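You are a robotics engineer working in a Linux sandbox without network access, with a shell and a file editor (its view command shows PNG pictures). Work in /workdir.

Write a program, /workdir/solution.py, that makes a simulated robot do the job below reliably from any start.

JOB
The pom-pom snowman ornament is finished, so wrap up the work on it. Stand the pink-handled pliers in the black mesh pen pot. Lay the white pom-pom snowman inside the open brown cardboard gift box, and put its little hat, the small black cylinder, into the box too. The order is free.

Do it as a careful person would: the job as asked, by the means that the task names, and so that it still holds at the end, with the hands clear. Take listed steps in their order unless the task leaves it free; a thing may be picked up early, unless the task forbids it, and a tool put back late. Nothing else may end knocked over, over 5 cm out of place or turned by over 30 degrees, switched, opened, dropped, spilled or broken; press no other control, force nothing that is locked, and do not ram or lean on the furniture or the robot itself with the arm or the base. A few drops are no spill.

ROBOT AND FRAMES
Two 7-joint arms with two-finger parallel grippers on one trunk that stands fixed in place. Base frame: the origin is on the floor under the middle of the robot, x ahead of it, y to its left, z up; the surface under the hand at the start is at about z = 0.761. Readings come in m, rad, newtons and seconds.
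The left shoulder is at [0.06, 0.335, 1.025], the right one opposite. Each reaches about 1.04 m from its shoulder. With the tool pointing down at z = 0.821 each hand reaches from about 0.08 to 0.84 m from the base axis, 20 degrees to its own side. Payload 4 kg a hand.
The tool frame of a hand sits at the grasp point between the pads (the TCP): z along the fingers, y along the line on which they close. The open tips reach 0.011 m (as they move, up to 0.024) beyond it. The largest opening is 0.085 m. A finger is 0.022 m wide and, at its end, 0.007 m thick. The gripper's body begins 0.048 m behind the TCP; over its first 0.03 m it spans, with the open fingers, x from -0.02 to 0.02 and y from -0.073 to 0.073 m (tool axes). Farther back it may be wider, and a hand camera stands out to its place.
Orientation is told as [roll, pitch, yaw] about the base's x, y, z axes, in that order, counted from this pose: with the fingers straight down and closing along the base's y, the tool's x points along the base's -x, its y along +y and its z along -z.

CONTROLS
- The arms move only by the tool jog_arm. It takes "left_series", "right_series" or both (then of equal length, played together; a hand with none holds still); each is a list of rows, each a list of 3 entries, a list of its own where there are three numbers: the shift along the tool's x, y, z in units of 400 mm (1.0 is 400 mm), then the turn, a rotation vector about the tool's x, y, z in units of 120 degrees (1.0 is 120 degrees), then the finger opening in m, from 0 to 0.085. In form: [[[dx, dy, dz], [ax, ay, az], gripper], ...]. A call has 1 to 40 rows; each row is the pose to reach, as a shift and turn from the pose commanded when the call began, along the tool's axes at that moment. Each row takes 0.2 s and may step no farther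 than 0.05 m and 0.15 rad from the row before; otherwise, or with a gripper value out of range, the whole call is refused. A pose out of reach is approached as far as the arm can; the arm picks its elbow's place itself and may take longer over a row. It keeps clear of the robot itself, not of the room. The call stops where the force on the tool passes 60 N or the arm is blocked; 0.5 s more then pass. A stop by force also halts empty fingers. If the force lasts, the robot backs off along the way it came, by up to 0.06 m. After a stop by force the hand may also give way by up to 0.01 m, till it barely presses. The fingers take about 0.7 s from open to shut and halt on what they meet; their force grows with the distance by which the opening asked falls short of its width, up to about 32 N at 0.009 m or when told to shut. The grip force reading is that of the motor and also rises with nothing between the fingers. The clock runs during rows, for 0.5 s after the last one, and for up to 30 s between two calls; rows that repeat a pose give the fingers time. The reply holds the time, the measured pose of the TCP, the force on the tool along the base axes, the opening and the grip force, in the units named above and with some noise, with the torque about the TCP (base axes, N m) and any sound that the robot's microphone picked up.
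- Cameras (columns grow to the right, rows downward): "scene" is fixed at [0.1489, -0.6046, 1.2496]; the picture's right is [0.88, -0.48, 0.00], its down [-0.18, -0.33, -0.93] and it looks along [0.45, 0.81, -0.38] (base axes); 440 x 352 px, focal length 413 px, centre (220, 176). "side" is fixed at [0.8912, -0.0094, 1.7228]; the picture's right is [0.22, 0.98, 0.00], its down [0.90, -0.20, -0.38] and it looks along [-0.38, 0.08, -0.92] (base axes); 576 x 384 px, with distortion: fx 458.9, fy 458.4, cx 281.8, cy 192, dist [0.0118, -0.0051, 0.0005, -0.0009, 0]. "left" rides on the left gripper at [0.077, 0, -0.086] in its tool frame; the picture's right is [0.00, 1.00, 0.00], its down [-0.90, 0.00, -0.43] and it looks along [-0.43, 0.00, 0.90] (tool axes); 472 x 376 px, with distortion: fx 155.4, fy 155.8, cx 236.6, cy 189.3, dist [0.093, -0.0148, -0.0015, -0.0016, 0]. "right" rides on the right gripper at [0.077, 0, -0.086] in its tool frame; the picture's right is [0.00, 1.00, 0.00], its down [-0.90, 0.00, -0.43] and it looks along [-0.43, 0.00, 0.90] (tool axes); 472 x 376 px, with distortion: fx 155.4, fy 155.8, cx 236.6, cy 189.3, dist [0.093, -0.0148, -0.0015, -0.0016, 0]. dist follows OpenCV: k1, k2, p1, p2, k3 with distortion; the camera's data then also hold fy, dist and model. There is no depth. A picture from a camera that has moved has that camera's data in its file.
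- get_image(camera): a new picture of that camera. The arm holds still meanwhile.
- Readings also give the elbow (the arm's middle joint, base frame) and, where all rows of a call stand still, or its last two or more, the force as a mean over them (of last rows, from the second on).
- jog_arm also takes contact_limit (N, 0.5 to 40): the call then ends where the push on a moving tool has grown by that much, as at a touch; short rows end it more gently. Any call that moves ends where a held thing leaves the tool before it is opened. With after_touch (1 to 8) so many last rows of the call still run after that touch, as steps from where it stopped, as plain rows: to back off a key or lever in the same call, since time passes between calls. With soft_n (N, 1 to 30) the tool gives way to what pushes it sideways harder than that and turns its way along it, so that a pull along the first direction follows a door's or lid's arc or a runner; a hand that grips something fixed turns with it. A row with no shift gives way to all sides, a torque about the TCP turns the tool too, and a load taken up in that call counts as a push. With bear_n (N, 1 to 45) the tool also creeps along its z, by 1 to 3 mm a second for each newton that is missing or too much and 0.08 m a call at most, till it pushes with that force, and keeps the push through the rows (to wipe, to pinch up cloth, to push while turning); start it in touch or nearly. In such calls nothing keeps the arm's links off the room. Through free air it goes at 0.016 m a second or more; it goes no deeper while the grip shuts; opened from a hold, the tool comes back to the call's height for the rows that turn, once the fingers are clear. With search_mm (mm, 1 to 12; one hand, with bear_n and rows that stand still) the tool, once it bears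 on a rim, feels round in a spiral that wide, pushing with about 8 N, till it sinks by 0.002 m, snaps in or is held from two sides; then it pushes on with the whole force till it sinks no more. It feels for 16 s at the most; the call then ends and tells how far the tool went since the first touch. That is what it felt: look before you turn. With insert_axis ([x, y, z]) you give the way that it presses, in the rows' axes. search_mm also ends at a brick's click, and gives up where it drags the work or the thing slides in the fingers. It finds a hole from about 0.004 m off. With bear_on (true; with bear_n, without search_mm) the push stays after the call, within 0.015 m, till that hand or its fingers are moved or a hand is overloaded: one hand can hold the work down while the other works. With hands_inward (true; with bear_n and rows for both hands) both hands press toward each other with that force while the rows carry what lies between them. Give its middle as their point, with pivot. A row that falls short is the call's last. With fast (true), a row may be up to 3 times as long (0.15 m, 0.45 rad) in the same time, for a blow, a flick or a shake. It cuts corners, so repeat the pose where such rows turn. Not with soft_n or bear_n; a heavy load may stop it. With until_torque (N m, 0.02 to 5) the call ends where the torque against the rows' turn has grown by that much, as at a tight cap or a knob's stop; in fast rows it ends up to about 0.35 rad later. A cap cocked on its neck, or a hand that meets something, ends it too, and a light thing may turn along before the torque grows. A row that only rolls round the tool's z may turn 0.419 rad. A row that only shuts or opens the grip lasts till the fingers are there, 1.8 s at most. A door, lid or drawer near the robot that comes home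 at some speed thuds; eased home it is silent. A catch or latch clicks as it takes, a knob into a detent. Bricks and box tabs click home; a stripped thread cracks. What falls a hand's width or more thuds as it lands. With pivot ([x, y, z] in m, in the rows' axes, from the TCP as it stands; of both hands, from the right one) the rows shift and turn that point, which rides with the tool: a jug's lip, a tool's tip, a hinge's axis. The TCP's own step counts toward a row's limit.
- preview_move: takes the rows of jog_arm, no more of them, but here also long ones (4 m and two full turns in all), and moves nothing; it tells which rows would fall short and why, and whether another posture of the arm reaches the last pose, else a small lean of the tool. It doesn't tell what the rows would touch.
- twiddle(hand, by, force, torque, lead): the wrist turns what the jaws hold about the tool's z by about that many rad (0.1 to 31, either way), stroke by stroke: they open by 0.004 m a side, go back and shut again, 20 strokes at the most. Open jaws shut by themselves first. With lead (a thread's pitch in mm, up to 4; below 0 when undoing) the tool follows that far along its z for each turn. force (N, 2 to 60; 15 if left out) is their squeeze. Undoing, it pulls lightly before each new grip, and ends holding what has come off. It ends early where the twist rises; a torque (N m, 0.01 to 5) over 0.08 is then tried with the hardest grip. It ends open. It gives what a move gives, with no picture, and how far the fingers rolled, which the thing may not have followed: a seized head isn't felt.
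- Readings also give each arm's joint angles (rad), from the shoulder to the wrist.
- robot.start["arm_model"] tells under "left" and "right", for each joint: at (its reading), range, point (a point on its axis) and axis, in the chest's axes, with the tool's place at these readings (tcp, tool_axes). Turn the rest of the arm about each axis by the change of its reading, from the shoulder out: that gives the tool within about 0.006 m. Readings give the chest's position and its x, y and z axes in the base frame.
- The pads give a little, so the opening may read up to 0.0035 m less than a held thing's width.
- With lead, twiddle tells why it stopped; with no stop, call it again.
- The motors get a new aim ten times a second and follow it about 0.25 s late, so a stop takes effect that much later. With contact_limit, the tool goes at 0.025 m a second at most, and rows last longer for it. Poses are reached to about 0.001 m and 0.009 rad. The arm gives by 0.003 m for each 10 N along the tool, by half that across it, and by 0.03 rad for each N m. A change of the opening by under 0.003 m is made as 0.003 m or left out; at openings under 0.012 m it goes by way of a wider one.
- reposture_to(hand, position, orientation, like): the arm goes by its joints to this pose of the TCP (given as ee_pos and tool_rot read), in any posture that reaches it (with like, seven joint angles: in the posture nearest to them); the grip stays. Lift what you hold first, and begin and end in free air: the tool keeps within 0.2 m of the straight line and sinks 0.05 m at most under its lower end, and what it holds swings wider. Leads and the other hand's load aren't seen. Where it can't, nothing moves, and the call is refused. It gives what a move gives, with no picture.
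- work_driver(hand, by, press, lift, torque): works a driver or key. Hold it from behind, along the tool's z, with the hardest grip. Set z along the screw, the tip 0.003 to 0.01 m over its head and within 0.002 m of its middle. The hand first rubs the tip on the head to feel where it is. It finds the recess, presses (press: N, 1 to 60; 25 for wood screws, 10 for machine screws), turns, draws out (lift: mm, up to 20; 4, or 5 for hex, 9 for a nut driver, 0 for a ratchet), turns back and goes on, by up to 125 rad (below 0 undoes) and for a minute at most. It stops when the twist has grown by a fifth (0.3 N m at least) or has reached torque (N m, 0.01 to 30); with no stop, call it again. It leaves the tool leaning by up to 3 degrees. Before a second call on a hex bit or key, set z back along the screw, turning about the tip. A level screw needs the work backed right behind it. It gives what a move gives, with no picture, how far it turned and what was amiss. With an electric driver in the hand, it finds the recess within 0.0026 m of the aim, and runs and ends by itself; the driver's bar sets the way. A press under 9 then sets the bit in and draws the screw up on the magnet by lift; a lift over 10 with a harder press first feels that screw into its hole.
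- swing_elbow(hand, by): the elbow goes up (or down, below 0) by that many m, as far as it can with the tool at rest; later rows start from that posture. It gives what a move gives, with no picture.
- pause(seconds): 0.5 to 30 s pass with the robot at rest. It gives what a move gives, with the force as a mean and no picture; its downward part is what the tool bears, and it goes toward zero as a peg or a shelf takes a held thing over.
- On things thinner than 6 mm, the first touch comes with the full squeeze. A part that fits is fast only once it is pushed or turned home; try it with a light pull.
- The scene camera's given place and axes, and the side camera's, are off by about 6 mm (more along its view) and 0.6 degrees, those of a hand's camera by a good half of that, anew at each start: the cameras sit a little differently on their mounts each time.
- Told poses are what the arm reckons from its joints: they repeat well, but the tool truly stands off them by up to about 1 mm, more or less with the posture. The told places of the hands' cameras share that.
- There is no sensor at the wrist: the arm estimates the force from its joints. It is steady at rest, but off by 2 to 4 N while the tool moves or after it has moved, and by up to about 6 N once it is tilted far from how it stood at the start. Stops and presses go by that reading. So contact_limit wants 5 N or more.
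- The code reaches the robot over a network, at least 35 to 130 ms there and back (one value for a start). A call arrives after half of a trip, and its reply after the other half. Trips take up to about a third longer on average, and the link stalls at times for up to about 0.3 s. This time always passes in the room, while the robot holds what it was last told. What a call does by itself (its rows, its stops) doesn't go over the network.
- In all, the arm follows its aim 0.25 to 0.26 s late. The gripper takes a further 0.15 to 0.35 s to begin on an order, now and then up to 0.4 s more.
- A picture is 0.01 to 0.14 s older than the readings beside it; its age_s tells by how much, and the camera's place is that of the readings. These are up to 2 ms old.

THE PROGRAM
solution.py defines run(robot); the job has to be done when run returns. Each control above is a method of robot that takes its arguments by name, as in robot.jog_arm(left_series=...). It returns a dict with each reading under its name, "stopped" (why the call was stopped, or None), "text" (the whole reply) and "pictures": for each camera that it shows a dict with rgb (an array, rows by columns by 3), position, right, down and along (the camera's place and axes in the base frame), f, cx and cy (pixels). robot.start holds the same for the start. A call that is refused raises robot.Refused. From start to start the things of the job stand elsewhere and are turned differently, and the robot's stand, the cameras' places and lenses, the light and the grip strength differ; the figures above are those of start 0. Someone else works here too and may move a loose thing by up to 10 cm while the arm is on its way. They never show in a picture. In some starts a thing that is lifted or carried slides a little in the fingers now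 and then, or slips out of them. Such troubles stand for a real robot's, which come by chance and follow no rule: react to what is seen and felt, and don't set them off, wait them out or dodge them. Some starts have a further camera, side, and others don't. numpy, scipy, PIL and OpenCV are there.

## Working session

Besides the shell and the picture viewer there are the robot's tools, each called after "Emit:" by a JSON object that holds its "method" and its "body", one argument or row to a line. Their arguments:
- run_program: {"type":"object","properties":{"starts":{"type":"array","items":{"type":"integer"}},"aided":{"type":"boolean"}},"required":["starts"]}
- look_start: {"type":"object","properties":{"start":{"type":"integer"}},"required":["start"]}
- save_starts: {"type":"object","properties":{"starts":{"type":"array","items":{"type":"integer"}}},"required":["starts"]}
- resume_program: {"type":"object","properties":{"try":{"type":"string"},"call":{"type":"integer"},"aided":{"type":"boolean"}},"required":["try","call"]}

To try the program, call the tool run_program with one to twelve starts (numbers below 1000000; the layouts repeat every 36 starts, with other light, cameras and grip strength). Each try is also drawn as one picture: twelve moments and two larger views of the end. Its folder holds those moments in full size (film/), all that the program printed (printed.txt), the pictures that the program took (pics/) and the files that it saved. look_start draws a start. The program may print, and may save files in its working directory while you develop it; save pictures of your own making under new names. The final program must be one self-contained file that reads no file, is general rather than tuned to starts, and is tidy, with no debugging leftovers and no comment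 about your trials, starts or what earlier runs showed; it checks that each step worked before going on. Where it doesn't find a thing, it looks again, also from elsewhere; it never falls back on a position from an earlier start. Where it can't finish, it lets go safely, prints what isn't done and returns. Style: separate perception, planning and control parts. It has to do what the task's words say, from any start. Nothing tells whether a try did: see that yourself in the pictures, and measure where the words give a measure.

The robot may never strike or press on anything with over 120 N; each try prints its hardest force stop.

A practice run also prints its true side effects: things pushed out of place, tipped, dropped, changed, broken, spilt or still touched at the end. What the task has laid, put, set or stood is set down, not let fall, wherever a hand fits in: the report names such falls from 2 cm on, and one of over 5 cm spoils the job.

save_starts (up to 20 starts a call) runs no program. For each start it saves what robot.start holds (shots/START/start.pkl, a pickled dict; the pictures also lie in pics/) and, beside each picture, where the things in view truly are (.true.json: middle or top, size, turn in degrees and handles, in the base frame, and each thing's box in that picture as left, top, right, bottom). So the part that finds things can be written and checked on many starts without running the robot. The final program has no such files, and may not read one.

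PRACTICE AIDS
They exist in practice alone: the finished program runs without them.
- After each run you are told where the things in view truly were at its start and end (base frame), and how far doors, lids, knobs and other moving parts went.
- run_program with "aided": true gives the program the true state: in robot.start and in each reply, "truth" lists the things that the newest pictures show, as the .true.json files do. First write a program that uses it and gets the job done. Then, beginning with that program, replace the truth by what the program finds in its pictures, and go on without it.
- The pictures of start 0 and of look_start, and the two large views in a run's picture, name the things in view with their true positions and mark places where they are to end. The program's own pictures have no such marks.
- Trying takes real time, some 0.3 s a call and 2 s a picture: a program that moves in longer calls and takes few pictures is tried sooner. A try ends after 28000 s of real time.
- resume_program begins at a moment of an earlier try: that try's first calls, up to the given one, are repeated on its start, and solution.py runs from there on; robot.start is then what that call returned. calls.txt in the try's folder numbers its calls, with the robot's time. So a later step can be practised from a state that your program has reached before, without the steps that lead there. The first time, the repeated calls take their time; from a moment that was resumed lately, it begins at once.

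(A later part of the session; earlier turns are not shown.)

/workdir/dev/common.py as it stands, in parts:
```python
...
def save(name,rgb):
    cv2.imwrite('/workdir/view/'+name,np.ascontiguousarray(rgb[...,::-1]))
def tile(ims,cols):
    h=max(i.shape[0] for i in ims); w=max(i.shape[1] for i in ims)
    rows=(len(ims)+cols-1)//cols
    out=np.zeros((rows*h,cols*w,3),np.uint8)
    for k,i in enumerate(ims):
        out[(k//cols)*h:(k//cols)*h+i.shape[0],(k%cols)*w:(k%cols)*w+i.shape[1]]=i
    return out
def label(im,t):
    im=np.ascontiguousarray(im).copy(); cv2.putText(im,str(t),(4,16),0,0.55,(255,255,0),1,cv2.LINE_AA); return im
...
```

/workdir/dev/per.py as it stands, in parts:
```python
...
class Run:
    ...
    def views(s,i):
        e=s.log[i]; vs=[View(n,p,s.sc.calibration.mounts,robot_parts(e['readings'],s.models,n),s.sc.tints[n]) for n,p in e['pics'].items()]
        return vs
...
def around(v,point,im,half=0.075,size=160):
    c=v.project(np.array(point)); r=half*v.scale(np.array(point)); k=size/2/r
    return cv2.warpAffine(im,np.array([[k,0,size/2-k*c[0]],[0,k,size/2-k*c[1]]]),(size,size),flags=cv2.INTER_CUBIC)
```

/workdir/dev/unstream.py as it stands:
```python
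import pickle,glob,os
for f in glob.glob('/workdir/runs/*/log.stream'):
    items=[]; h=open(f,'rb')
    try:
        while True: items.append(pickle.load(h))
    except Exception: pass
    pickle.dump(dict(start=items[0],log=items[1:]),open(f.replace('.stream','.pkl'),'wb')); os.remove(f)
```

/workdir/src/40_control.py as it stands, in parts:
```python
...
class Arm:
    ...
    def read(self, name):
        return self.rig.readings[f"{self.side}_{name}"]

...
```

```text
truly, parts that move: grey second winding arch turns from 0 (shut) to 120 (open) degrees: 0 at the start, 0 to 0 on the way, 0 at the end; grey first winding arch turns from 0 (shut) to 120 (open) degrees: -0 at the start, -0 to -0 on the way, -0 at the end; brown second winding arch turns from 0 (shut) to 120 (open) degrees: -0 at the start, -0 to -0 on the way, -0 at the end; brown first winding arch turns from 0 (shut) to 120 (open) degrees: 0 at the start, 0 to 0 on the way, 0 at the end; pliers handle turns from 0 (shut) to 38 (open) degrees: 0.2 at the start, -0 to 0.8 on the way, 0.8 at the end; wire stand turns from 0 (shut) to 100 (open) degrees: -0 at the start, -0 to -0 on the way, -0 at the end; glue gun trigger turns from 0 (shut) to 16 (open) degrees: -0 at the start, -0 to -0 on the way, -0 at the end; heat switch slides from 0 (shut) to 5 (open) mm: -0 at the start, -0 to -0 on the way, -0 at the end
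Setback with the pliers: no way was found to put the pliers into the pot.
Done: the hat into the box.
Done: the snowman into the box.
Done: the pliers into the pot.
t 200 looks 45 cpu 65 mem 239

start 182: the program ran to its end; ended at 176 s after 113 calls; force stops 0; side effects: none; picture: runs/023_start182/film.png
truly, at the start (base frame, m): cutting pliers middle [0.552, 0.017, 0.766], turned 78.0 degrees; pen pot middle [0.951, 0.045, 0.81], turned 66.0 degrees; pom-pom snowman middle [0.606, -0.151, 0.784]; gift box top [0.728, -0.106, 0.765], turned -45.0 degrees; toy hat crown middle [0.467, -0.093, 0.772], turned -74.0 degrees; gift box middle [0.728, -0.106, 0.796], turned -45.0 degrees; glue gun middle [0.564, -0.222, 0.81], turned 3.0 degrees; glue gun trigger middle [0.55, -0.223, 0.791], turned to -0.0 degrees (shut 0.0, open 16.0)
truly, at the end (base frame, m): cutting pliers middle [0.966, 0.031, 0.843], turned 167.0 degrees; pen pot middle [0.951, 0.045, 0.81], turned 66.0 degrees; pom-pom snowman middle [0.724, -0.12, 0.793]; toy hat crown middle [0.735, -0.077, 0.776], turned -35.0 degrees; gift box middle [0.728, -0.106, 0.796], turned -45.0 degrees; pliers handle middle [0.972, 0.052, 0.841], turned to 0.0 degrees (shut 0.0, open 38.0); pipe cleaner middle [0.802, 0.125, 0.763]; grey second winding arch middle [0.849, 0.194, 0.769], turned to 0.0 degrees (shut 0.0, open 120.0); pom-pom maker middle [0.862, 0.199, 0.771], turned -60.0 degrees; pipe cleaner middle [0.761, 0.017, 0.763]; grey first winding arch middle [0.874, 0.204, 0.769], turned to -0.0 degrees (shut 0.0, open 120.0); ribbon spool middle [0.753, 0.167, 0.767], turned -69.0 degrees; brown first winding arch middle [0.925, 0.207, 0.769], turned to 0.0 degrees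 (shut 0.0, open 120.0); pom-pom maker middle [0.911, 0.216, 0.771], turned -115.0 degrees; checked ribbon middle [0.745, 0.17, 0.766], its own corners [[0.757, 0.194, 0.763], [0.686, 0.156, 0.761], [0.686, 0.156, 0.77], [0.757, 0.194, 0.772]], 36% lying open; brown second winding arch middle [0.897, 0.225, 0.769], turned to -0.0 degrees (shut 0.0, open 120.0)
truly, parts that move: glue gun trigger turns from 0 (shut) to 16 (open) degrees: -0 at the start, -0 to -0 on the way, -0 at the end; pliers handle turns from 0 (shut) to 38 (open) degrees: -0 at the start, -0 to -0 on the way, 0 at the end; grey second winding arch turns from 0 (shut) to 120 (open) degrees: 0 at the start, 0 to 0 on the way, 0 at the end; grey first winding arch turns from 0 (shut) to 120 (open) degrees: -0 at the start, -0 to -0 on the way, -0 at the end; brown second winding arch turns from 0 (shut) to 120 (open) degrees: -0 at the start, -0 to -0 on the way, -0 at the end; wire stand turns from 0 (shut) to 100 (open) degrees: -0 at the start, -0 to -0 on the way, -0 at the end; heat switch slides from 0 (shut) to 5 (open) mm: -0 at the start, -0 to -0 on the way, -0 at the end; brown first winding arch turns from 0 (shut) to 120 (open) degrees: 0 at the start, 0 to 0 on the way, 0 at the end
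Done: the hat into the box.
Done: the snowman into the box.
Done: the pliers into the pot.
t 176 looks 38 cpu 61 mem 223

start 183: the program ran to its end; ended at 216 s after 149 calls; force stops 0; side effects: none; picture: runs/023_start183/film.png
truly, at the start (base frame, m): cutting pliers middle [0.503, 0.083, 0.766], turned 165.0 degrees; pen pot middle [0.773, 0.26, 0.81], turned -16.0 degrees; pom-pom snowman middle [0.635, -0.128, 0.784]; gift box top [0.482, -0.051, 0.765], turned 128.0 degrees; toy hat crown middle [0.446, -0.244, 0.772], turned 123.0 degrees; gift box middle [0.482, -0.051, 0.796], turned 128.0 degrees; checked ribbon middle [0.507, 0.197, 0.766], its own corners [[0.498, 0.223, 0.763], [0.475, 0.145, 0.761], [0.476, 0.145, 0.77], [0.498, 0.223, 0.772]], 36% lying open; ribbon spool middle [0.514, 0.2, 0.767], turned -24.0 degrees; pliers handle middle [0.508, 0.104, 0.766], turned to -0.0 degrees (shut 0.0, open 38.0); pipe cleaner middle [0.579, 0.205, 0.763]; grey second winding arch middle [0.563, 0.287, 0.769], turned to 0.0 degrees (shut 0.0, open 120.0); pom-pom maker middle [0.569, 0.3, 0.771], turned -15.0 degrees; grey first winding arch middle [0.574, 0.312, 0.769], turned to -0.0 degrees (shut 0.0, open 120.0); pipe cleaner middle [0.626, 0.1, 0.763]; brown second winding arch middle [0.576, 0.343, 0.769], turned to -0.0 degrees (shut 0.0, open 120.0); glue gun middle [0.656, -0.208, 0.81], turned 48.0 degrees
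truly, at the end (base frame, m): cutting pliers middle [0.789, 0.247, 0.843], turned 165.0 degrees; pen pot middle [0.773, 0.26, 0.81], turned -16.0 degrees; pom-pom snowman middle [0.48, -0.054, 0.792]; gift box top [0.482, -0.051, 0.765], turned 128.0 degrees; toy hat crown middle [0.451, -0.055, 0.776], turned 94.0 degrees; gift box middle [0.482, -0.051, 0.796], turned 128.0 degrees; pliers handle middle [0.793, 0.269, 0.841], turned to 1.7 degrees (shut 0.0, open 38.0); brown first winding arch middle [0.608, 0.35, 0.769], turned to 0.0 degrees (shut 0.0, open 120.0); pom-pom maker middle [0.592, 0.347, 0.771], turned -70.0 degrees; pom-pom maker middle [0.569, 0.3, 0.771], turned -15.0 degrees; grey first winding arch middle [0.574, 0.312, 0.769], turned to -0.0 degrees (shut 0.0, open 120.0); grey second winding arch middle [0.563, 0.287, 0.769], turned to 0.0 degrees (shut 0.0, open 120.0); brown second winding arch middle [0.576, 0.343, 0.769], turned to -0.0 degrees (shut 0.0, open 120.0); pipe cleaner middle [0.577, 0.202, 0.764]; ribbon spool middle [0.514, 0.2, 0.767], turned -24.0 degrees; checked ribbon middle [0.506, 0.196, 0.766], its own corners [[0.498, 0.223, 0.763], [0.475, 0.145, 0.761], [0.475, 0.146, 0.77], [0.498, 0.223, 0.772]], 36% lying open
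truly, parts that move: pliers handle turns from 0 (shut) to 38 (open) degrees: -0 at the start, -0 to 1.7 on the way, 1.7 at the end; grey second winding arch turns from 0 (shut) to 120 (open) degrees: 0 at the start, 0 to 0 on the way, 0 at the end; grey first winding arch turns from 0 (shut) to 120 (open) degrees: -0 at the start, -0 to -0 on the way, -0 at the end; brown second winding arch turns from 0 (shut) to 120 (open) degrees: -0 at the start, -0 to -0 on the way, -0 at the end; glue gun trigger turns from 0 (shut) to 16 (open) degrees: -0 at the start, -0 to -0 on the way, -0 at the end; heat switch slides from 0 (shut) to 5 (open) mm: -0 at the start, -0 to -0 on the way, -0 at the end; wire stand turns from 0 (shut) to 100 (open) degrees: -0 at the start, -0 to -0 on the way, -0 at the end; brown first winding arch turns from 0 (shut) to 120 (open) degrees: 0 at the start, 0 to 0 on the way, 0 at the end
Setback with the hat: the cameras show the hat out of place.
Setback with the pliers: the left hand did not get through (stopped in row 6 (left hand): the held thing left the tool; the commanded pose is now the measured one).
Done: the hat into the box.
Done: the snowman into the box.
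Done: the pliers into the pot.
t 216 looks 50 cpu 80 mem 244

start 184: the program ran to its end; ended at 183 s after 113 calls; force stops 0; side effects: none; picture: runs/023_start184/film.png
truly, at the start (base frame, m): cutting pliers middle [0.466, 0.049, 0.766], turned 48.0 degrees; pen pot middle [0.907, -0.043, 0.81], turned 147.0 degrees; pom-pom snowman middle [0.536, -0.151, 0.784]; gift box top [0.62, -0.108, 0.766], turned 133.0 degrees; toy hat crown middle [0.458, -0.091, 0.772], turned -142.0 degrees; gift box middle [0.621, -0.109, 0.797], turned 133.0 degrees; glue gun middle [0.494, -0.223, 0.81], turned 3.0 degrees; glue gun trigger middle [0.479, -0.223, 0.791], turned to -0.0 degrees (shut 0.0, open 16.0); pliers handle middle [0.483, 0.035, 0.766], turned to -0.0 degrees (shut 0.0, open 38.0); wire stand middle [0.529, -0.221, 0.767], turned to -0.0 degrees (shut 0.0, open 100.0); checked ribbon middle [0.674, 0.17, 0.766], its own corners [[0.687, 0.194, 0.763], [0.615, 0.156, 0.761], [0.616, 0.155, 0.77], [0.687, 0.194, 0.772]], 36% lying open; drip tile middle [0.572, -0.23, 0.763], turned -87.0 degrees; ribbon spool middle [0.682, 0.167, 0.767], turned -69.0 degrees; pipe cleaner middle [0.691, 0.017, 0.763]; pipe cleaner middle [0.731, 0.124, 0.763]
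truly, at the end (base frame, m): cutting pliers middle [0.922, -0.058, 0.842], turned 160.0 degrees; pen pot middle [0.907, -0.043, 0.81], turned 147.0 degrees; pom-pom snowman middle [0.623, -0.118, 0.791]; toy hat crown middle [0.646, -0.096, 0.776], turned -89.0 degrees; gift box middle [0.621, -0.109, 0.796], turned 133.0 degrees; pliers handle middle [0.929, -0.037, 0.841], turned to 0.1 degrees (shut 0.0, open 38.0); pipe cleaner middle [0.691, 0.017, 0.763]; yarn end middle [0.786, -0.152, 0.776]; pipe cleaner middle [0.731, 0.124, 0.763]; yarn ball middle [0.808, -0.212, 0.806], turned -115.0 degrees; grey second winding arch middle [0.778, 0.194, 0.769], turned to 0.0 degrees (shut 0.0, open 120.0); pom-pom maker middle [0.791, 0.199, 0.771], turned -60.0 degrees; grey first winding arch middle [0.803, 0.204, 0.769], turned to -0.0 degrees (shut 0.0, open 120.0); brown first winding arch middle [0.854, 0.207, 0.769], turned to 0.0 degrees (shut 0.0, open 120.0); ribbon spool middle [0.682, 0.167, 0.767], turned -69.0 degrees; pom-pom maker middle [0.84, 0.216, 0.771], turned -115.0 degrees
truly, parts that move: glue gun trigger turns from 0 (shut) to 16 (open) degrees: -0 at the start, -0 to -0 on the way, -0 at the end; pliers handle turns from 0 (shut) to 38 (open) degrees: -0 at the start, -0 to 0.1 on the way, 0.1 at the end; wire stand turns from 0 (shut) to 100 (open) degrees: -0 at the start, -0 to -0 on the way, -0 at the end; grey second winding arch turns from 0 (shut) to 120 (open) degrees: 0 at the start, 0 to 0 on the way, 0 at the end; grey first winding arch turns from 0 (shut) to 120 (open) degrees: -0 at the start, -0 to -0 on the way, -0 at the end; brown second winding arch turns from 0 (shut) to 120 (open) degrees: -0 at the start, -0 to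 -0 on the way, -0 at the end; heat switch slides from 0 (shut) to 5 (open) mm: -0 at the start, -0 to -0 on the way, -0 at the end; brown first winding arch turns from 0 (shut) to 120 (open) degrees: 0 at the start, 0 to 0 on the way, 0 at the end
Done: the hat into the box.
Done: the snowman into the box.
Done: the pliers into the pot.
t 182 looks 38 cpu 63 mem 231

start 185: the program ran to its end; ended at 209 s after 135 calls; force stops 0; side effects: none; picture: runs/023_start185/film.png
truly, at the start (base frame, m): cutting pliers middle [0.643, 0.099, 0.766], turned -23.0 degrees; pen pot middle [0.951, 0.065, 0.81], turned 23.0 degrees; pom-pom snowman middle [0.606, -0.151, 0.784]; gift box top [0.728, -0.106, 0.765], turned -45.0 degrees; toy hat crown middle [0.632, -0.049, 0.773], turned 50.0 degrees; gift box middle [0.728, -0.106, 0.796], turned -45.0 degrees; glue gun middle [0.564, -0.222, 0.81], turned 3.0 degrees; glue gun trigger middle [0.55, -0.223, 0.791], turned to -0.0 degrees (shut 0.0, open 16.0); pliers handle middle [0.636, 0.079, 0.766], turned to -0.0 degrees (shut 0.0, open 38.0); drip tile middle [0.643, -0.23, 0.763], turned -87.0 degrees
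truly, at the end (base frame, m): cutting pliers middle [0.97, 0.069, 0.841], turned -148.0 degrees; pen pot middle [0.951, 0.065, 0.81], turned 23.0 degrees; pom-pom snowman middle [0.733, -0.115, 0.789]; gift box top [0.728, -0.106, 0.765], turned -45.0 degrees; toy hat crown middle [0.738, -0.077, 0.776], turned -33.0 degrees; gift box middle [0.728, -0.106, 0.796], turned -45.0 degrees; pliers handle middle [0.957, 0.086, 0.841], turned to 0.0 degrees (shut 0.0, open 38.0); pipe cleaner middle [0.761, 0.017, 0.763]; pipe cleaner middle [0.802, 0.125, 0.763]; yarn end middle [0.857, -0.152, 0.776]; grey second winding arch middle [0.849, 0.194, 0.769], turned to 0.0 degrees (shut 0.0, open 120.0); pom-pom maker middle [0.862, 0.199, 0.771], turned -60.0 degrees; grey first winding arch middle [0.874, 0.204, 0.769], turned to -0.0 degrees (shut 0.0, open 120.0); ribbon spool middle [0.753, 0.167, 0.767], turned -69.0 degrees; checked ribbon middle [0.745, 0.17, 0.766], its own corners [[0.757, 0.194, 0.763], [0.686, 0.156, 0.761], [0.686, 0.156, 0.77], [0.757, 0.194, 0.772]], 36% lying open; brown first winding arch middle [0.925, 0.207, 0.769], turned to 0.0 degrees (shut 0.0, open 120.0)
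truly, parts that move: glue gun trigger turns from 0 (shut) to 16 (open) degrees: -0 at the start, -0 to -0 on the way, -0 at the end; pliers handle turns from 0 (shut) to 38 (open) degrees: -0 at the start, -0 to -0 on the way, 0 at the end; grey second winding arch turns from 0 (shut) to 120 (open) degrees: 0 at the start, 0 to 0 on the way, 0 at the end; grey first winding arch turns from 0 (shut) to 120 (open) degrees: -0 at the start, -0 to -0 on the way, -0 at the end; brown second winding arch turns from 0 (shut) to 120 (open) degrees: -0 at the start, -0 to -0 on the way, -0 at the end; wire stand turns from 0 (shut) to 100 (open) degrees: -0 at the start, -0 to -0 on the way, -0 at the end; heat switch slides from 0 (shut) to 5 (open) mm: -0 at the start, -0 to -0 on the way, -0 at the end; brown first winding arch turns from 0 (shut) to 120 (open) degrees: 0 at the start, 0 to 0 on the way, 0 at the end
Setback with the snowman: it did not end up in the box.
Setback with the snowman: the fingers did not close on the snowman.
Done: the hat into the box.
Done: the snowman into the box.
Done: the pliers into the pot.
t 208 looks 45 cpu 75 mem 241

start 186: the program ran to its end; ended at 240 s after 159 calls; force stops 0; side effects: none; picture: runs/023_start186/film.png
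truly, at the start (base frame, m): cutting pliers middle [0.591, 0.196, 0.766], turned 48.0 degrees; pen pot middle [0.943, 0.1, 0.81], turned 162.0 degrees; pom-pom snowman middle [0.606, -0.08, 0.784]; gift box top [0.731, -0.052, 0.765], turned -23.0 degrees; toy hat crown middle [0.512, 0.119, 0.772], turned 135.0 degrees; gift box middle [0.731, -0.052, 0.796], turned -23.0 degrees; pliers handle middle [0.608, 0.183, 0.766], turned to -0.0 degrees (shut 0.0, open 38.0); glue gun middle [0.564, -0.152, 0.81], turned 3.0 degrees; checked ribbon middle [0.745, 0.24, 0.766], its own corners [[0.757, 0.265, 0.763], [0.686, 0.226, 0.761], [0.686, 0.226, 0.77], [0.757, 0.265, 0.772]], 36% lying open; glue gun trigger middle [0.55, -0.152, 0.791], turned to -0.0 degrees (shut 0.0, open 16.0); ribbon spool middle [0.753, 0.238, 0.767], turned -69.0 degrees
truly, at the end (base frame, m): cutting pliers middle [0.956, 0.086, 0.842], turned 167.0 degrees; pen pot middle [0.943, 0.1, 0.81], turned 162.0 degrees; pom-pom snowman middle [0.734, -0.051, 0.791]; gift box top [0.731, -0.052, 0.765], turned -23.0 degrees; toy hat crown middle [0.771, -0.046, 0.777], turned 39.0 degrees; gift box middle [0.731, -0.052, 0.796], turned -23.0 degrees; pliers handle middle [0.961, 0.107, 0.84], turned to -0.0 degrees (shut 0.0, open 38.0); pipe cleaner middle [0.761, 0.088, 0.763]; pipe cleaner middle [0.802, 0.195, 0.763]; grey second winding arch middle [0.849, 0.265, 0.769], turned to 0.0 degrees (shut 0.0, open 120.0); ribbon spool middle [0.753, 0.238, 0.767], turned -69.0 degrees; pom-pom maker middle [0.862, 0.269, 0.771], turned -60.0 degrees; checked ribbon middle [0.745, 0.24, 0.766], its own corners [[0.757, 0.265, 0.763], [0.686, 0.226, 0.761], [0.686, 0.226, 0.77], [0.757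, 0.265, 0.772]], 36% lying open; grey first winding arch middle [0.874, 0.274, 0.769], turned to -0.0 degrees (shut 0.0, open 120.0); brown first winding arch middle [0.925, 0.277, 0.769], turned to 0.0 degrees (shut 0.0, open 120.0); pom-pom maker middle [0.911, 0.286, 0.771], turned -115.0 degrees
truly, parts that move: pliers handle turns from 0 (shut) to 38 (open) degrees: -0 at the start, -0 to -0 on the way, -0 at the end; glue gun trigger turns from 0 (shut) to 16 (open) degrees: -0 at the start, -0 to -0 on the way, -0 at the end; grey second winding arch turns from 0 (shut) to 120 (open) degrees: 0 at the start, 0 to 0 on the way, 0 at the end; grey first winding arch turns from 0 (shut) to 120 (open) degrees: -0 at the start, -0 to -0 on the way, -0 at the end; wire stand turns from 0 (shut) to 100 (open) degrees: -0 at the start, -0 to -0 on the way, -0 at the end; heat switch slides from 0 (shut) to 5 (open) mm: -0 at the start, -0 to -0 on the way, -0 at the end; brown first winding arch turns from 0 (shut) to 120 (open) degrees: 0 at the start, 0 to 0 on the way, 0 at the end; brown second winding arch turns from 0 (shut) to 120 (open) degrees: -0 at the start, -0 to -0 on the way, -0 at the end
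Setback with the hat: the cameras show the hat out of place.
Setback with the hat: the right hand did not get through (stopped in row 5 (right hand): the held thing left the tool; the commanded pose is now the measured one).
Setback with the hat: the left hand did not get through (stopped in row 6 (left hand): the held thing left the tool; the commanded pose is now the measured one).
Done: the hat into the box.
Done: the snowman into the box.
Done: the pliers into the pot.
t 240 looks 54 cpu 77 mem 255

start 187: the program ran to its end; ended at 187 s after 130 calls; force stops 0; side effects: none; picture: runs/023_start187/film.png
truly, at the start (base frame, m): cutting pliers middle [0.517, 0.062, 0.766], turned 134.0 degrees; pen pot middle [0.814, 0.272, 0.81], turned -177.0 degrees; pom-pom snowman middle [0.635, -0.128, 0.784]; gift box top [0.713, -0.006, 0.765], turned 164.0 degrees; toy hat crown middle [0.41, -0.237, 0.772], turned -100.0 degrees; gift box middle [0.713, -0.006, 0.796], turned 164.0 degrees; checked ribbon middle [0.507, 0.197, 0.766], its own corners [[0.498, 0.223, 0.763], [0.475, 0.145, 0.761], [0.476, 0.145, 0.77], [0.498, 0.223, 0.772]], 36% lying open; ribbon spool middle [0.514, 0.2, 0.767], turned -24.0 degrees; pliers handle middle [0.531, 0.078, 0.766], turned to -0.0 degrees (shut 0.0, open 38.0); pipe cleaner middle [0.579, 0.205, 0.763]; grey second winding arch middle [0.563, 0.287, 0.769], turned to 0.0 degrees (shut 0.0, open 120.0); pom-pom maker middle [0.569, 0.3, 0.771], turned -15.0 degrees; grey first winding arch middle [0.574, 0.312, 0.769], turned to -0.0 degrees (shut 0.0, open 120.0); pipe cleaner middle [0.626, 0.1, 0.763]; brown second winding arch middle [0.576, 0.343, 0.769], turned to -0.0 degrees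 (shut 0.0, open 120.0); pom-pom maker middle [0.592, 0.347, 0.771], turned -70.0 degrees
truly, at the end (base frame, m): cutting pliers middle [0.821, 0.269, 0.844], turned -71.0 degrees; pen pot middle [0.814, 0.272, 0.81], turned -177.0 degrees; pom-pom snowman middle [0.701, -0.006, 0.789]; gift box top [0.713, -0.006, 0.765], turned 164.0 degrees; toy hat crown middle [0.735, 0.014, 0.776], turned 77.0 degrees; gift box middle [0.713, -0.006, 0.796], turned 164.0 degrees; pliers handle middle [0.822, 0.29, 0.841], turned to 0.0 degrees (shut 0.0, open 38.0); brown first winding arch middle [0.608, 0.35, 0.769], turned to 0.0 degrees (shut 0.0, open 120.0); pom-pom maker middle [0.592, 0.347, 0.771], turned -70.0 degrees; grey first winding arch middle [0.574, 0.312, 0.769], turned to -0.0 degrees (shut 0.0, open 120.0); pom-pom maker middle [0.569, 0.3, 0.771], turned -15.0 degrees; grey second winding arch middle [0.563, 0.287, 0.769], turned to 0.0 degrees (shut 0.0, open 120.0); brown second winding arch middle [0.576, 0.343, 0.769], turned to -0.0 degrees (shut 0.0, open 120.0); pipe cleaner middle [0.579, 0.205, 0.763]; pipe cleaner middle [0.626, 0.101, 0.763]; ribbon spool middle [0.514, 0.2, 0.767], turned -24.0 degrees
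truly, parts that move: pliers handle turns from 0 (shut) to 38 (open) degrees: -0 at the start, -0 to -0 on the way, 0 at the end; grey second winding arch turns from 0 (shut) to 120 (open) degrees: 0 at the start, 0 to 0 on the way, 0 at the end; grey first winding arch turns from 0 (shut) to 120 (open) degrees: -0 at the start, -0 to -0 on the way, -0 at the end; brown second winding arch turns from 0 (shut) to 120 (open) degrees: -0 at the start, -0 to -0 on the way, -0 at the end; brown first winding arch turns from 0 (shut) to 120 (open) degrees: 0 at the start, 0 to 0 on the way, 0 at the end; wire stand turns from 0 (shut) to 100 (open) degrees: -0 at the start, -0 to -0 on the way, -0 at the end; heat switch slides from 0 (shut) to 5 (open) mm: -0 at the start, -0 to -0 on the way, -0 at the end; glue gun trigger turns from 0 (shut) to 16 (open) degrees: -0 at the start, -0 to -0 on the way, -0 at the end
Setback with the hat: the right hand did not get through (stopped in row 6 (right hand): the held thing left the tool; the commanded pose is now the measured one).
Done: the hat into the box.
Done: the snowman into the box.
Done: the pliers into the pot.
t 187 looks 44 cpu 63 mem 233

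start 188: the program ran to its end; ended at 184 s after 128 calls; force stops 0; side effects: none; picture: runs/023_start188/film.png
truly, at the start (base frame, m): cutting pliers middle [0.551, 0.026, 0.766], turned 173.0 degrees; pen pot middle [0.82, 0.181, 0.81], turned -53.0 degrees; pom-pom snowman middle [0.685, -0.178, 0.784]; gift box top [0.74, -0.06, 0.765], turned 0.0 degrees; toy hat crown middle [0.529, -0.115, 0.772], turned 150.0 degrees; gift box middle [0.74, -0.06, 0.796], turned 0.0 degrees; checked ribbon middle [0.557, 0.147, 0.766], its own corners [[0.548, 0.173, 0.763], [0.525, 0.095, 0.761], [0.526, 0.095, 0.77], [0.548, 0.173, 0.772]], 36% lying open; ribbon spool middle [0.564, 0.15, 0.767], turned -24.0 degrees; pliers handle middle [0.552, 0.048, 0.766], turned to -0.0 degrees (shut 0.0, open 38.0); grey second winding arch middle [0.613, 0.237, 0.769], turned to 0.0 degrees (shut 0.0, open 120.0); pom-pom maker middle [0.619, 0.25, 0.771], turned -15.0 degrees; pipe cleaner middle [0.629, 0.155, 0.763]; grey first winding arch middle [0.624, 0.262, 0.769], turned to -0.0 degrees (shut 0.0, open 120.0); brown second winding arch middle [0.626, 0.293, 0.769], turned to -0.0 degrees (shut 0.0, open 120.0); pom-pom maker middle [0.642, 0.297, 0.771], turned -70.0 degrees; heat switch middle [0.67, -0.298, 0.803], slid to -0.0 (shut 0.0, open 0.005)
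truly, at the end (base frame, m): cutting pliers middle [0.837, 0.168, 0.843], turned 177.0 degrees; pen pot middle [0.82, 0.181, 0.81], turned -53.0 degrees; pom-pom snowman middle [0.728, -0.063, 0.79]; gift box top [0.74, -0.06, 0.765], turned 0.0 degrees; toy hat crown middle [0.757, -0.035, 0.776], turned -152.0 degrees; gift box middle [0.74, -0.06, 0.796], turned 0.0 degrees; pliers handle middle [0.84, 0.19, 0.841], turned to 0.0 degrees (shut 0.0, open 38.0); pipe cleaner middle [0.629, 0.155, 0.763]; pom-pom maker middle [0.619, 0.25, 0.771], turned -15.0 degrees; grey second winding arch middle [0.613, 0.237, 0.769], turned to 0.0 degrees (shut 0.0, open 120.0); grey first winding arch middle [0.624, 0.262, 0.769], turned to -0.0 degrees (shut 0.0, open 120.0); brown first winding arch middle [0.658, 0.3, 0.769], turned to 0.0 degrees (shut 0.0, open 120.0); pom-pom maker middle [0.642, 0.297, 0.771], turned -70.0 degrees; brown second winding arch middle [0.626, 0.293, 0.769], turned to -0.0 degrees (shut 0.0, open 120.0); pipe cleaner middle [0.678, 0.049, 0.763]; ribbon spool middle [0.564, 0.15, 0.767], turned -24.0 degrees
truly, parts that move: pliers handle turns from 0 (shut) to 38 (open) degrees: -0 at the start, -0 to -0 on the way, 0 at the end; grey second winding arch turns from 0 (shut) to 120 (open) degrees: 0 at the start, 0 to 0 on the way, 0 at the end; grey first winding arch turns from 0 (shut) to 120 (open) degrees: -0 at the start, -0 to -0 on the way, -0 at the end; brown second winding arch turns from 0 (shut) to 120 (open) degrees: -0 at the start, -0 to -0 on the way, -0 at the end; heat switch slides from 0 (shut) to 5 (open) mm: -0 at the start, -0 to -0 on the way, -0 at the end; brown first winding arch turns from 0 (shut) to 120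 (open) degrees: 0 at the start, 0 to 0 on the way, 0 at the end; wire stand turns from 0 (shut) to 100 (open) degrees: -0 at the start, -0 to -0 on the way, -0 at the end; glue gun trigger turns from 0 (shut) to 16 (open) degrees: -0 at the start, -0 to -0 on the way, -0 at the end
Setback with the pliers: the left hand did not get through (stopped in row 4 (left hand): the held thing left the tool; the commanded pose is now the measured one).
Done: the hat into the box.
Done: the snowman into the box.
Done: the pliers into the pot.
t 184 looks 43 cpu 62 mem 234

start 189: the program ran to its end; ended at 173 s after 112 calls; force stops 0; side effects: none; picture: runs/023_start189/film.png
truly, at the start (base frame, m): cutting pliers middle [0.567, 0.106, 0.766], turned 130.0 degrees; pen pot middle [0.868, 0.011, 0.81], turned 138.0 degrees; pom-pom snowman middle [0.536, -0.151, 0.784]; gift box top [0.684, -0.117, 0.765], turned -42.0 degrees; toy hat crown middle [0.346, -0.026, 0.772], turned -63.0 degrees; gift box middle [0.684, -0.117, 0.796], turned -42.0 degrees; glue gun middle [0.494, -0.223, 0.81], turned 3.0 degrees; glue gun trigger middle [0.479, -0.223, 0.791], turned to -0.0 degrees (shut 0.0, open 16.0); drip tile middle [0.572, -0.23, 0.763], turned -87.0 degrees
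truly, at the end (base frame, m): cutting pliers middle [0.881, -0.005, 0.842], turned 158.0 degrees; pen pot middle [0.868, 0.011, 0.81], turned 138.0 degrees; pom-pom snowman middle [0.684, -0.123, 0.789]; gift box top [0.684, -0.117, 0.765], turned -42.0 degrees; toy hat crown middle [0.71, -0.112, 0.776], turned -48.0 degrees; gift box middle [0.684, -0.117, 0.796], turned -42.0 degrees; pliers handle middle [0.889, 0.015, 0.841], turned to 0.5 degrees (shut 0.0, open 38.0); pipe cleaner middle [0.691, 0.017, 0.763]; pipe cleaner middle [0.731, 0.124, 0.763]; grey second winding arch middle [0.778, 0.194, 0.769], turned to 0.0 degrees (shut 0.0, open 120.0); ribbon spool middle [0.682, 0.167, 0.767], turned -69.0 degrees; pom-pom maker middle [0.791, 0.199, 0.771], turned -60.0 degrees; checked ribbon middle [0.674, 0.17, 0.766], its own corners [[0.687, 0.194, 0.763], [0.615, 0.156, 0.761], [0.616, 0.155, 0.77], [0.687, 0.194, 0.772]], 36% lying open; grey first winding arch middle [0.803, 0.204, 0.769], turned to -0.0 degrees (shut 0.0, open 120.0); brown first winding arch middle [0.854, 0.207, 0.769], turned to 0.0 degrees (shut 0.0, open 120.0); pom-pom maker middle [0.84, 0.216, 0.771], turned -115.0 degrees
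truly, parts that move: glue gun trigger turns from 0 (shut) to 16 (open) degrees: -0 at the start, -0 to -0 on the way, -0 at the end; pliers handle turns from 0 (shut) to 38 (open) degrees: -0 at the start, -0 to 0.5 on the way, 0.5 at the end; grey second winding arch turns from 0 (shut) to 120 (open) degrees: 0 at the start, 0 to 0 on the way, 0 at the end; grey first winding arch turns from 0 (shut) to 120 (open) degrees: -0 at the start, -0 to -0 on the way, -0 at the end; brown second winding arch turns from 0 (shut) to 120 (open) degrees: -0 at the start, -0 to -0 on the way, -0 at the end; wire stand turns from 0 (shut) to 100 (open) degrees: -0 at the start, -0 to -0 on the way, -0 at the end; heat switch slides from 0 (shut) to 5 (open) mm: -0 at the start, -0 to -0 on the way, -0 at the end; brown first winding arch turns from 0 (shut) to 120 (open) degrees: 0 at the start, 0 to 0 on the way, 0 at the end
Done: the hat into the box.
Done: the snowman into the box.
Done: the pliers into the pot.
t 172 looks 38 cpu 62 mem 226
```

```bash
cd /workdir && python dev/brief.py 023; s() { sed -E 's/q \[[^]]*\] //; s/, /,/g' | cut -c1-140; }; echo; grep -n "" runs/023_start185/calls.log | sed -n 44,92p | s; echo;  grep -n -A8 -B6 "plan pliers" runs/023_start181/calls.log | s | sed -n 8,36p
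```

```text
== 023_start176 hat 0.55-0.87 s0 sno 0.55-0.68 s9 pli 0.69-0.77 s0 | 
    look 8 UNCONFIRMED hat sight 1.00 agree 0.00 shift 38
== 023_start177 hat 0.70-0.89 s0 sno 0.55-0.65 s9 pli 0.54-0.79 s5 | 
    look 32 UNCONFIRMED pot sight 0.60 agree 0.72 shift 9
== 023_start180 hat 0.29-0.87 s0 sno 0.50-0.58 s0 pli 0.75-0.78 s0 | 
== 023_start181 hat 0.51-0.83 s0 sno 0.41-0.56 s0 pli 0.73-0.79 s6 | 
== 023_start182 hat 0.58-0.86 s0 sno 0.33-0.39 s0 pli 0.79-0.80 s0 | 
== 023_start183 hat 0.14-0.81 s0 sno 0.44-0.58 s12 pli 0.74-0.80 s4 | 
    look 8 UNCONFIRMED hat sight 1.00 agree 0.00 shift 37
    look 8 search hat 1 views NOT FOUND true [517,-214,772]
    look 9 search hat 4 views NOT FOUND true [517,-214,772]
    172 place l 8  [625,182,948] [7,28,168] F [-2,0,2] w 0.0364 0.1 stopped in row 6 (left hand): the held thing left the tool; the commanded pose is now the measured one heard: thud
== 023_start184 hat 0.62-0.89 s0 sno 0.48-0.66 s10 pli 0.76-0.79 s0 | 
== 023_start185 hat 0.54-0.88 s0 sno 0.43-0.56 s12 pli 0.45-0.67 s5 | 
    look 26 search snowman 3 views NOT FOUND true [711,-105,857]
    search snowman 6 views ([715,-101,855],'tilt',0,'agree 0.53','') true [733,-115,789]
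== 023_start186 hat 0.00-0.82 s0 sno 0.44-0.49 s0 pli 0.76-0.80 s4 | 
    look 8 UNCONFIRMED hat sight 1.00 agree 0.00 shift 36
    look 8 search hat 1 views NOT FOUND true [460,56,772]
    82 place r 8  [634,24,926] [4,16,-101] F [-1,-1,0] w 0.0121 0.0 stopped in row 5 (right hand): the held thing left the tool; the commanded pose is now the measured one heard: thud
    107 pick/rise l 6  [616,134,912] [0,-16,135] F [-2,1,-1] w 0.0123 0.0 stopped in row 6 (left hand): the held thing left the tool; the commanded pose is now the measured one heard: thud
== 023_start187 hat 0.53-0.88 s0 sno 0.45-0.53 s0 pli 0.75-0.77 s0 | 
    62 place r 25  [500,-183,919] [3,-1,-158] F [2,1,0] w 0.0121 0.0 stopped in row 6 (right hand): the held thing left the tool; the commanded pose is now the measured one heard: thud
== 023_start188 hat 0.46-0.89 s0 sno 0.48-0.63 s0 pli 0.76-0.77 s0 | 
    143 pick/rise l 6  [585,32,843] [0,-7,173] F [0,1,0] w 0.0365 0.0 stopped in row 4 (left hand): the held thing left the tool; the commanded pose is now the measured one 
== 023_start189 hat 0.47-0.89 s0 sno 0.57-0.61 s0 pli 0.61-0.76 s0 | 

44:77 place/let_go r 1  [733,-88,801] [-5,13,-132] F [2,-1,0] w 0.032 0.1  
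45:79 place/rise r 6  [734,-88,908] [-5,13,-132] F [0,1,-1] w 0.032 0.0  
46:   look 15 ['right','scene','side'] 
47:      search hat 3 views ([738,-81,776],'tilt',0,'agree 0.91','stowed') true [735,-82,776]
48:      plan snowman ('right',66,'tilt',19) 5.6s
49:89 pick r 10  [596,-142,948] [10,-16,175] F [0,1,0] w 0.0655 0.0  
50:   look 16 ['right'] 
51:      plan snowman ('right',66,'tilt',0) 6.2s
52:98 pick r 10  [591,-146,898] [0,0,115] F [0,0,1] w 0.066 0.0  
53:   look 17 ['right'] 
54:100 pick r 2  [592,-146,863] [0,1,116] F [1,0,0] w 0.0655 0.1  
55:   look 18 ['right'] 
56:101 pick r 1  [591,-145,859] [0,0,116] F [0,1,0] w 0.066 0.2  
57:104 pick r 3 G [592,-146,803] [0,0,116] F [0,0,1] w 0.066 0.5  
58:   look 19 ['right'] 
59:106 pick r 1  [591,-146,804] [0,0,116] F [-1,1,2] w 0.0223 5.8  
60:108 pick/rise r 6  [592,-146,922] [0,0,116] F [0,0,-1] w 0.0221 3.5  
61:   look 20 ['right'] load snowman seen True merit 0.56 slid 12 d[-4,0,9] [0,-6,0]
62:109 place/rise r 1  [591,-145,936] [0,0,116] F [0,0,0] w 0.0221 3.0  
63:114 place r 19  [727,-117,953] [0,6,-115] F [-1,1,1] w 0.0221 2.5  
64:   look 21 ['right','scene','side'] load snowman seen True merit 0.48 slid 0 d[0,0,0] [0,0,0]
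65:117 place r 1  [726,-116,932] [0,7,-115] F [0,1,0] w 0.0216 2.9  
66:   look 22 ['right'] load snowman seen True merit 0.48 slid 0 d[0,0,0] [0,0,0]
67:118 place r 2  [727,-117,894] [0,7,-115] F [0,0,1] w 0.0216 3.1  
68:   look 23 ['right'] load snowman seen True merit 0.45 slid 0 d[0,0,0] [0,0,0]
69:119 place r 1  [727,-117,892] [0,7,-115] F [0,0,1] w 0.0216 3.2  
70:121 place r 2 G [726,-116,857] [0,6,-116] F [0,1,0] w 0.0216 2.8  
71:   look 24 ['right'] load snowman seen True merit 0.49 slid 0 d[0,0,0] [0,0,0]
72:124 place r 2 G [726,-117,818] [0,6,-116] F [0,0,2] w 0.0221 3.0  
73:   look 25 ['right'] load snowman seen True merit 0.43 slid 10 d[4,0,-5] [0,11,0]
74:125 place/let_go r 1  [726,-116,818] [0,6,-116] F [0,1,0] w 0.058 0.1  
75:127 place/rise r 5  [727,-116,902] [0,7,-116] F [0,1,0] w 0.058 0.1  
76:   look 26 ['right','scene','side'] 
77:      search snowman 3 views NOT FOUND true [711,-105,857]
78:134 locate r 7  [650,-141,1001] [0,0,-162] F [0,0,2] w 0.058 0.0  
79:   look 27 ['right','scene','side'] 
80:      search snowman 6 views ([715,-101,855],'tilt',0,'agree 0.53','') true [733,-115,789]
81:   look 28 ['right','scene','side'] 
82:      plan snowman ('right',66,'tilt',8) 6.2s
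83:146 pick r 9  [724,-119,938] [0,8,138] F [0,-1,0] w 0.066 0.0  
84:   look 29 ['right'] 
85:      plan snowman ('right',66,'tilt',19) 3.2s
86:151 pick r 3  [722,-116,909] [10,16,150] F [-1,1,-1] w 0.066 0.1  
87:   look 30 ['right'] 
88:152 pick r 1  [723,-118,922] [10,16,150] F [0,1,0] w 0.066 0.1  
89:   look 31 ['right'] 
90:153 pick r 1  [722,-117,917] [10,16,150] F [0,0,0] w 0.066 0.1  
91:156 pick r 3 G [722,-118,862] [10,16,150] F [0,0,0] w 0.066 0.1  
92:   look 32 ['right'] 

78-132 pick/use r 21  [382,-482,1340] [0,35,156] F [-1,-2,-1] w 0.0585 0.0  
79-137 pick l 17  [723,49,941] [0,14,104] F [-1,0,0] w 0.0704 0.0  
80-   look 27 ['left'] 
81:      plan pliers ('left',70,'tilt',14) 0.8s
82-141 pick l 2  [722,48,898] [0,14,104] F [-2,0,1] w 0.0704 0.0  
83-   look 28 ['left'] 
84-142 pick l 3  [723,49,842] [0,14,104] F [-1,0,-1] w 0.0704 0.1  
85-   look 29 ['left'] 
86-144 pick l 1  [723,50,837] [0,14,105] F [0,1,0] w 0.0704 0.0  
87-146 pick l 3 G [724,49,781] [0,14,104] F [-1,2,1] w 0.0704 0.0  
88-   look 30 ['left'] 
89-148 pick l 1  [724,49,783] [0,14,104] F [-3,0,3] w 0.0536 36.5  
--
94-154 recover/lay_down l 4  [724,48,833] [0,14,104] F [0,0,-2] w 0.0536 36.4  
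95-157 recover/lay_down l 3 G [724,50,783] [-1,14,104] F [-2,2,-1] w 0.0536 36.5  
96-158 recover/lay_down/let_go l 1  [723,50,783] [-1,14,104] F [-2,1,0] w 0.0704 0.0  
97-160 recover/lay_down/rise l 6  [724,50,900] [-1,14,104] F [-2,3,0] w 0.0704 0.0  
98-   look 33 ['left','scene','side'] 
99-      search pliers 3 views ([718,75,766],'tilt',0,'agree 0.72','') true [710,70,771]
100:      plan pliers ('left',70,'tilt',7) 0.9s
101-167 pick l 2  [720,46,938] [0,7,104] F [-1,1,2] w 0.0704 0.0  
102-   look 34 ['left'] 
103:      plan pliers ('left',70,'tilt',7) 0.9s
104-169 pick l 1  [725,43,902] [0,7,103] F [0,1,2] w 0.0704 0.0  
105-   look 35 ['left'] 
106-171 pick l 4  [725,44,839] [0,7,104] F [0,2,0] w 0.0704 0.1  
107-   look 36 ['left'] 
108-172 pick l 1  [725,45,836] [0,7,103] F [0,2,1] w 0.0704 0.0  
109-174 pick l 3 G [725,43,780] [0,7,104] F [-2,1,-1] w 0.0704 0.1  
```

```bash
cd /workdir && s() { sed -E 's/q \[[^]]*\] //; s/, /,/g' | cut -c1-140; }; sed -n 93,103p runs/023_start185/calls.log | s;  sed -n 90,93p runs/023_start181/calls.log | s; cat > /tmp/v.py <<'E'
import sys; sys.path.insert(0,'/workdir/dev')
exec(open('/workdir/dev/per.py').read())
R=Run('023_start185')
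ims=[]
for i in (23,24,25,26,27,28):
    for v in R.views(i):
        if v.name!='side' and (i<28 or v.name=='scene'):
            a=around(v,[0.728,-0.106,0.83],v.rgb,half=0.11,size=300)
            ims.append(label(a,f'{i} {v.name}'))
save('a.png',tile(ims[:8],4))
for i in range(20,30): print(i,R.log[i]['truth']['pom-pom snowman'])
E
python /tmp/v.py
```

```text
157 pick r 1  [723,-118,862] [10,16,150] F [0,2,0] w 0.0223 0.0  
159 pick r 1  [723,-118,862] [10,16,150] F [0,2,0] w 0.0667 0.1  
160 recover/rise r 3  [723,-118,908] [10,16,150] F [0,0,0] w 0.0665 0.0  
   look 33 ['right','scene','side'] 
      search snowman 3 views ([728,-114,791],'tilt',0,'agree 0.58','stowed') true [733,-115,789]
      plan pliers ('right',70,'tilt',7) 1.5s
169 pick r 25  [620,84,933] [2,-8,-43] F [0,-1,-1] w 0.0704 0.0  
170 pick r 3  [605,105,938] [0,-7,-23] F [-1,1,-1] w 0.0704 0.0  
   look 34 ['right'] 
      plan pliers ('right',70,'tilt',7) 1.4s
174 pick r 2  [605,105,899] [0,-7,-23] F [0,1,0] w 0.0704 0.0  
150 pick/rise l 7  [723,51,905] [0,14,104] F [-1,1,-2] w 0.0536 37.4  
   look 31 ['left'] load pliers seen True merit 0.79 slid 6 d[2,1,0] [1,3,0]
   look 32 ['left','scene','side'] load pliers seen True merit 0.79 slid 0 d[0,0,0] [0,0,0]
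153 recover/lay_down l 1  [723,48,906] [0,14,104] F [-2,1,-3] w 0.0536 36.5  
20 {'name': 'pom-pom snowman', 'centre': [0.604, -0.151, 0.897], 'corners': [[0.633, -0.185, 0.887], [0.651, -0.162, 0.889], [0.589, -0.115, 0.901], [0.572, -0.153, 0.892]], 'top_z': 0.929}
21 {'name': 'pom-pom snowman', 'centre': [0.725, -0.101, 0.926], 'corners': [[0.742, -0.133, 0.914], [0.732, -0.057, 0.918], [0.703, -0.059, 0.92], [0.714, -0.142, 0.933]], 'top_z': 0.958}
22 {'name': 'pom-pom snowman', 'centre': [0.724, -0.101, 0.906], 'corners': [[0.742, -0.132, 0.894], [0.731, -0.057, 0.897], [0.702, -0.058, 0.9], [0.714, -0.141, 0.912]], 'top_z': 0.938}
23 {'name': 'pom-pom snowman', 'centre': [0.725, -0.101, 0.868], 'corners': [[0.742, -0.133, 0.856], [0.731, -0.057, 0.858], [0.702, -0.059, 0.861], [0.714, -0.142, 0.874]], 'top_z': 0.9}
24 {'name': 'pom-pom snowman', 'centre': [0.724, -0.101, 0.831], 'corners': [[0.742, -0.133, 0.819], [0.731, -0.057, 0.82], [0.702, -0.059, 0.824], [0.714, -0.141, 0.837]], 'top_z': 0.863}
25 {'name': 'pom-pom snowman', 'centre': [0.724, -0.1, 0.797], 'corners': [[0.747, -0.123, 0.787], [0.729, -0.056, 0.806], [0.7, -0.059, 0.804], [0.713, -0.141, 0.795]], 'top_z': 0.824}
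26 {'name': 'pom-pom snowman', 'centre': [0.711, -0.105, 0.857], 'corners': [[0.736, -0.134, 0.854], [0.719, -0.06, 0.851], [0.687, -0.066, 0.853], [0.69, -0.138, 0.862]], 'top_z': 0.89}
27 {'name': 'pom-pom snowman', 'centre': [0.733, -0.115, 0.789], 'corners': [[0.748, -0.152, 0.791], [0.772, -0.111, 0.778], [0.702, -0.081, 0.787], [0.687, -0.11, 0.79]], 'top_z': 0.819}
28 {'name': 'pom-pom snowman', 'centre': [0.733, -0.115, 0.789], 'corners': [[0.748, -0.152, 0.791], [0.772, -0.111, 0.778], [0.702, -0.081, 0.787], [0.687, -0.11, 0.79]], 'top_z': 0.819}
29 {'name': 'pom-pom snowman', 'centre': [0.733, -0.115, 0.789], 'corners': [[0.748, -0.152, 0.791], [0.772, -0.111, 0.778], [0.702, -0.081, 0.787], [0.687, -0.11, 0.79]], 'top_z': 0.819}
```

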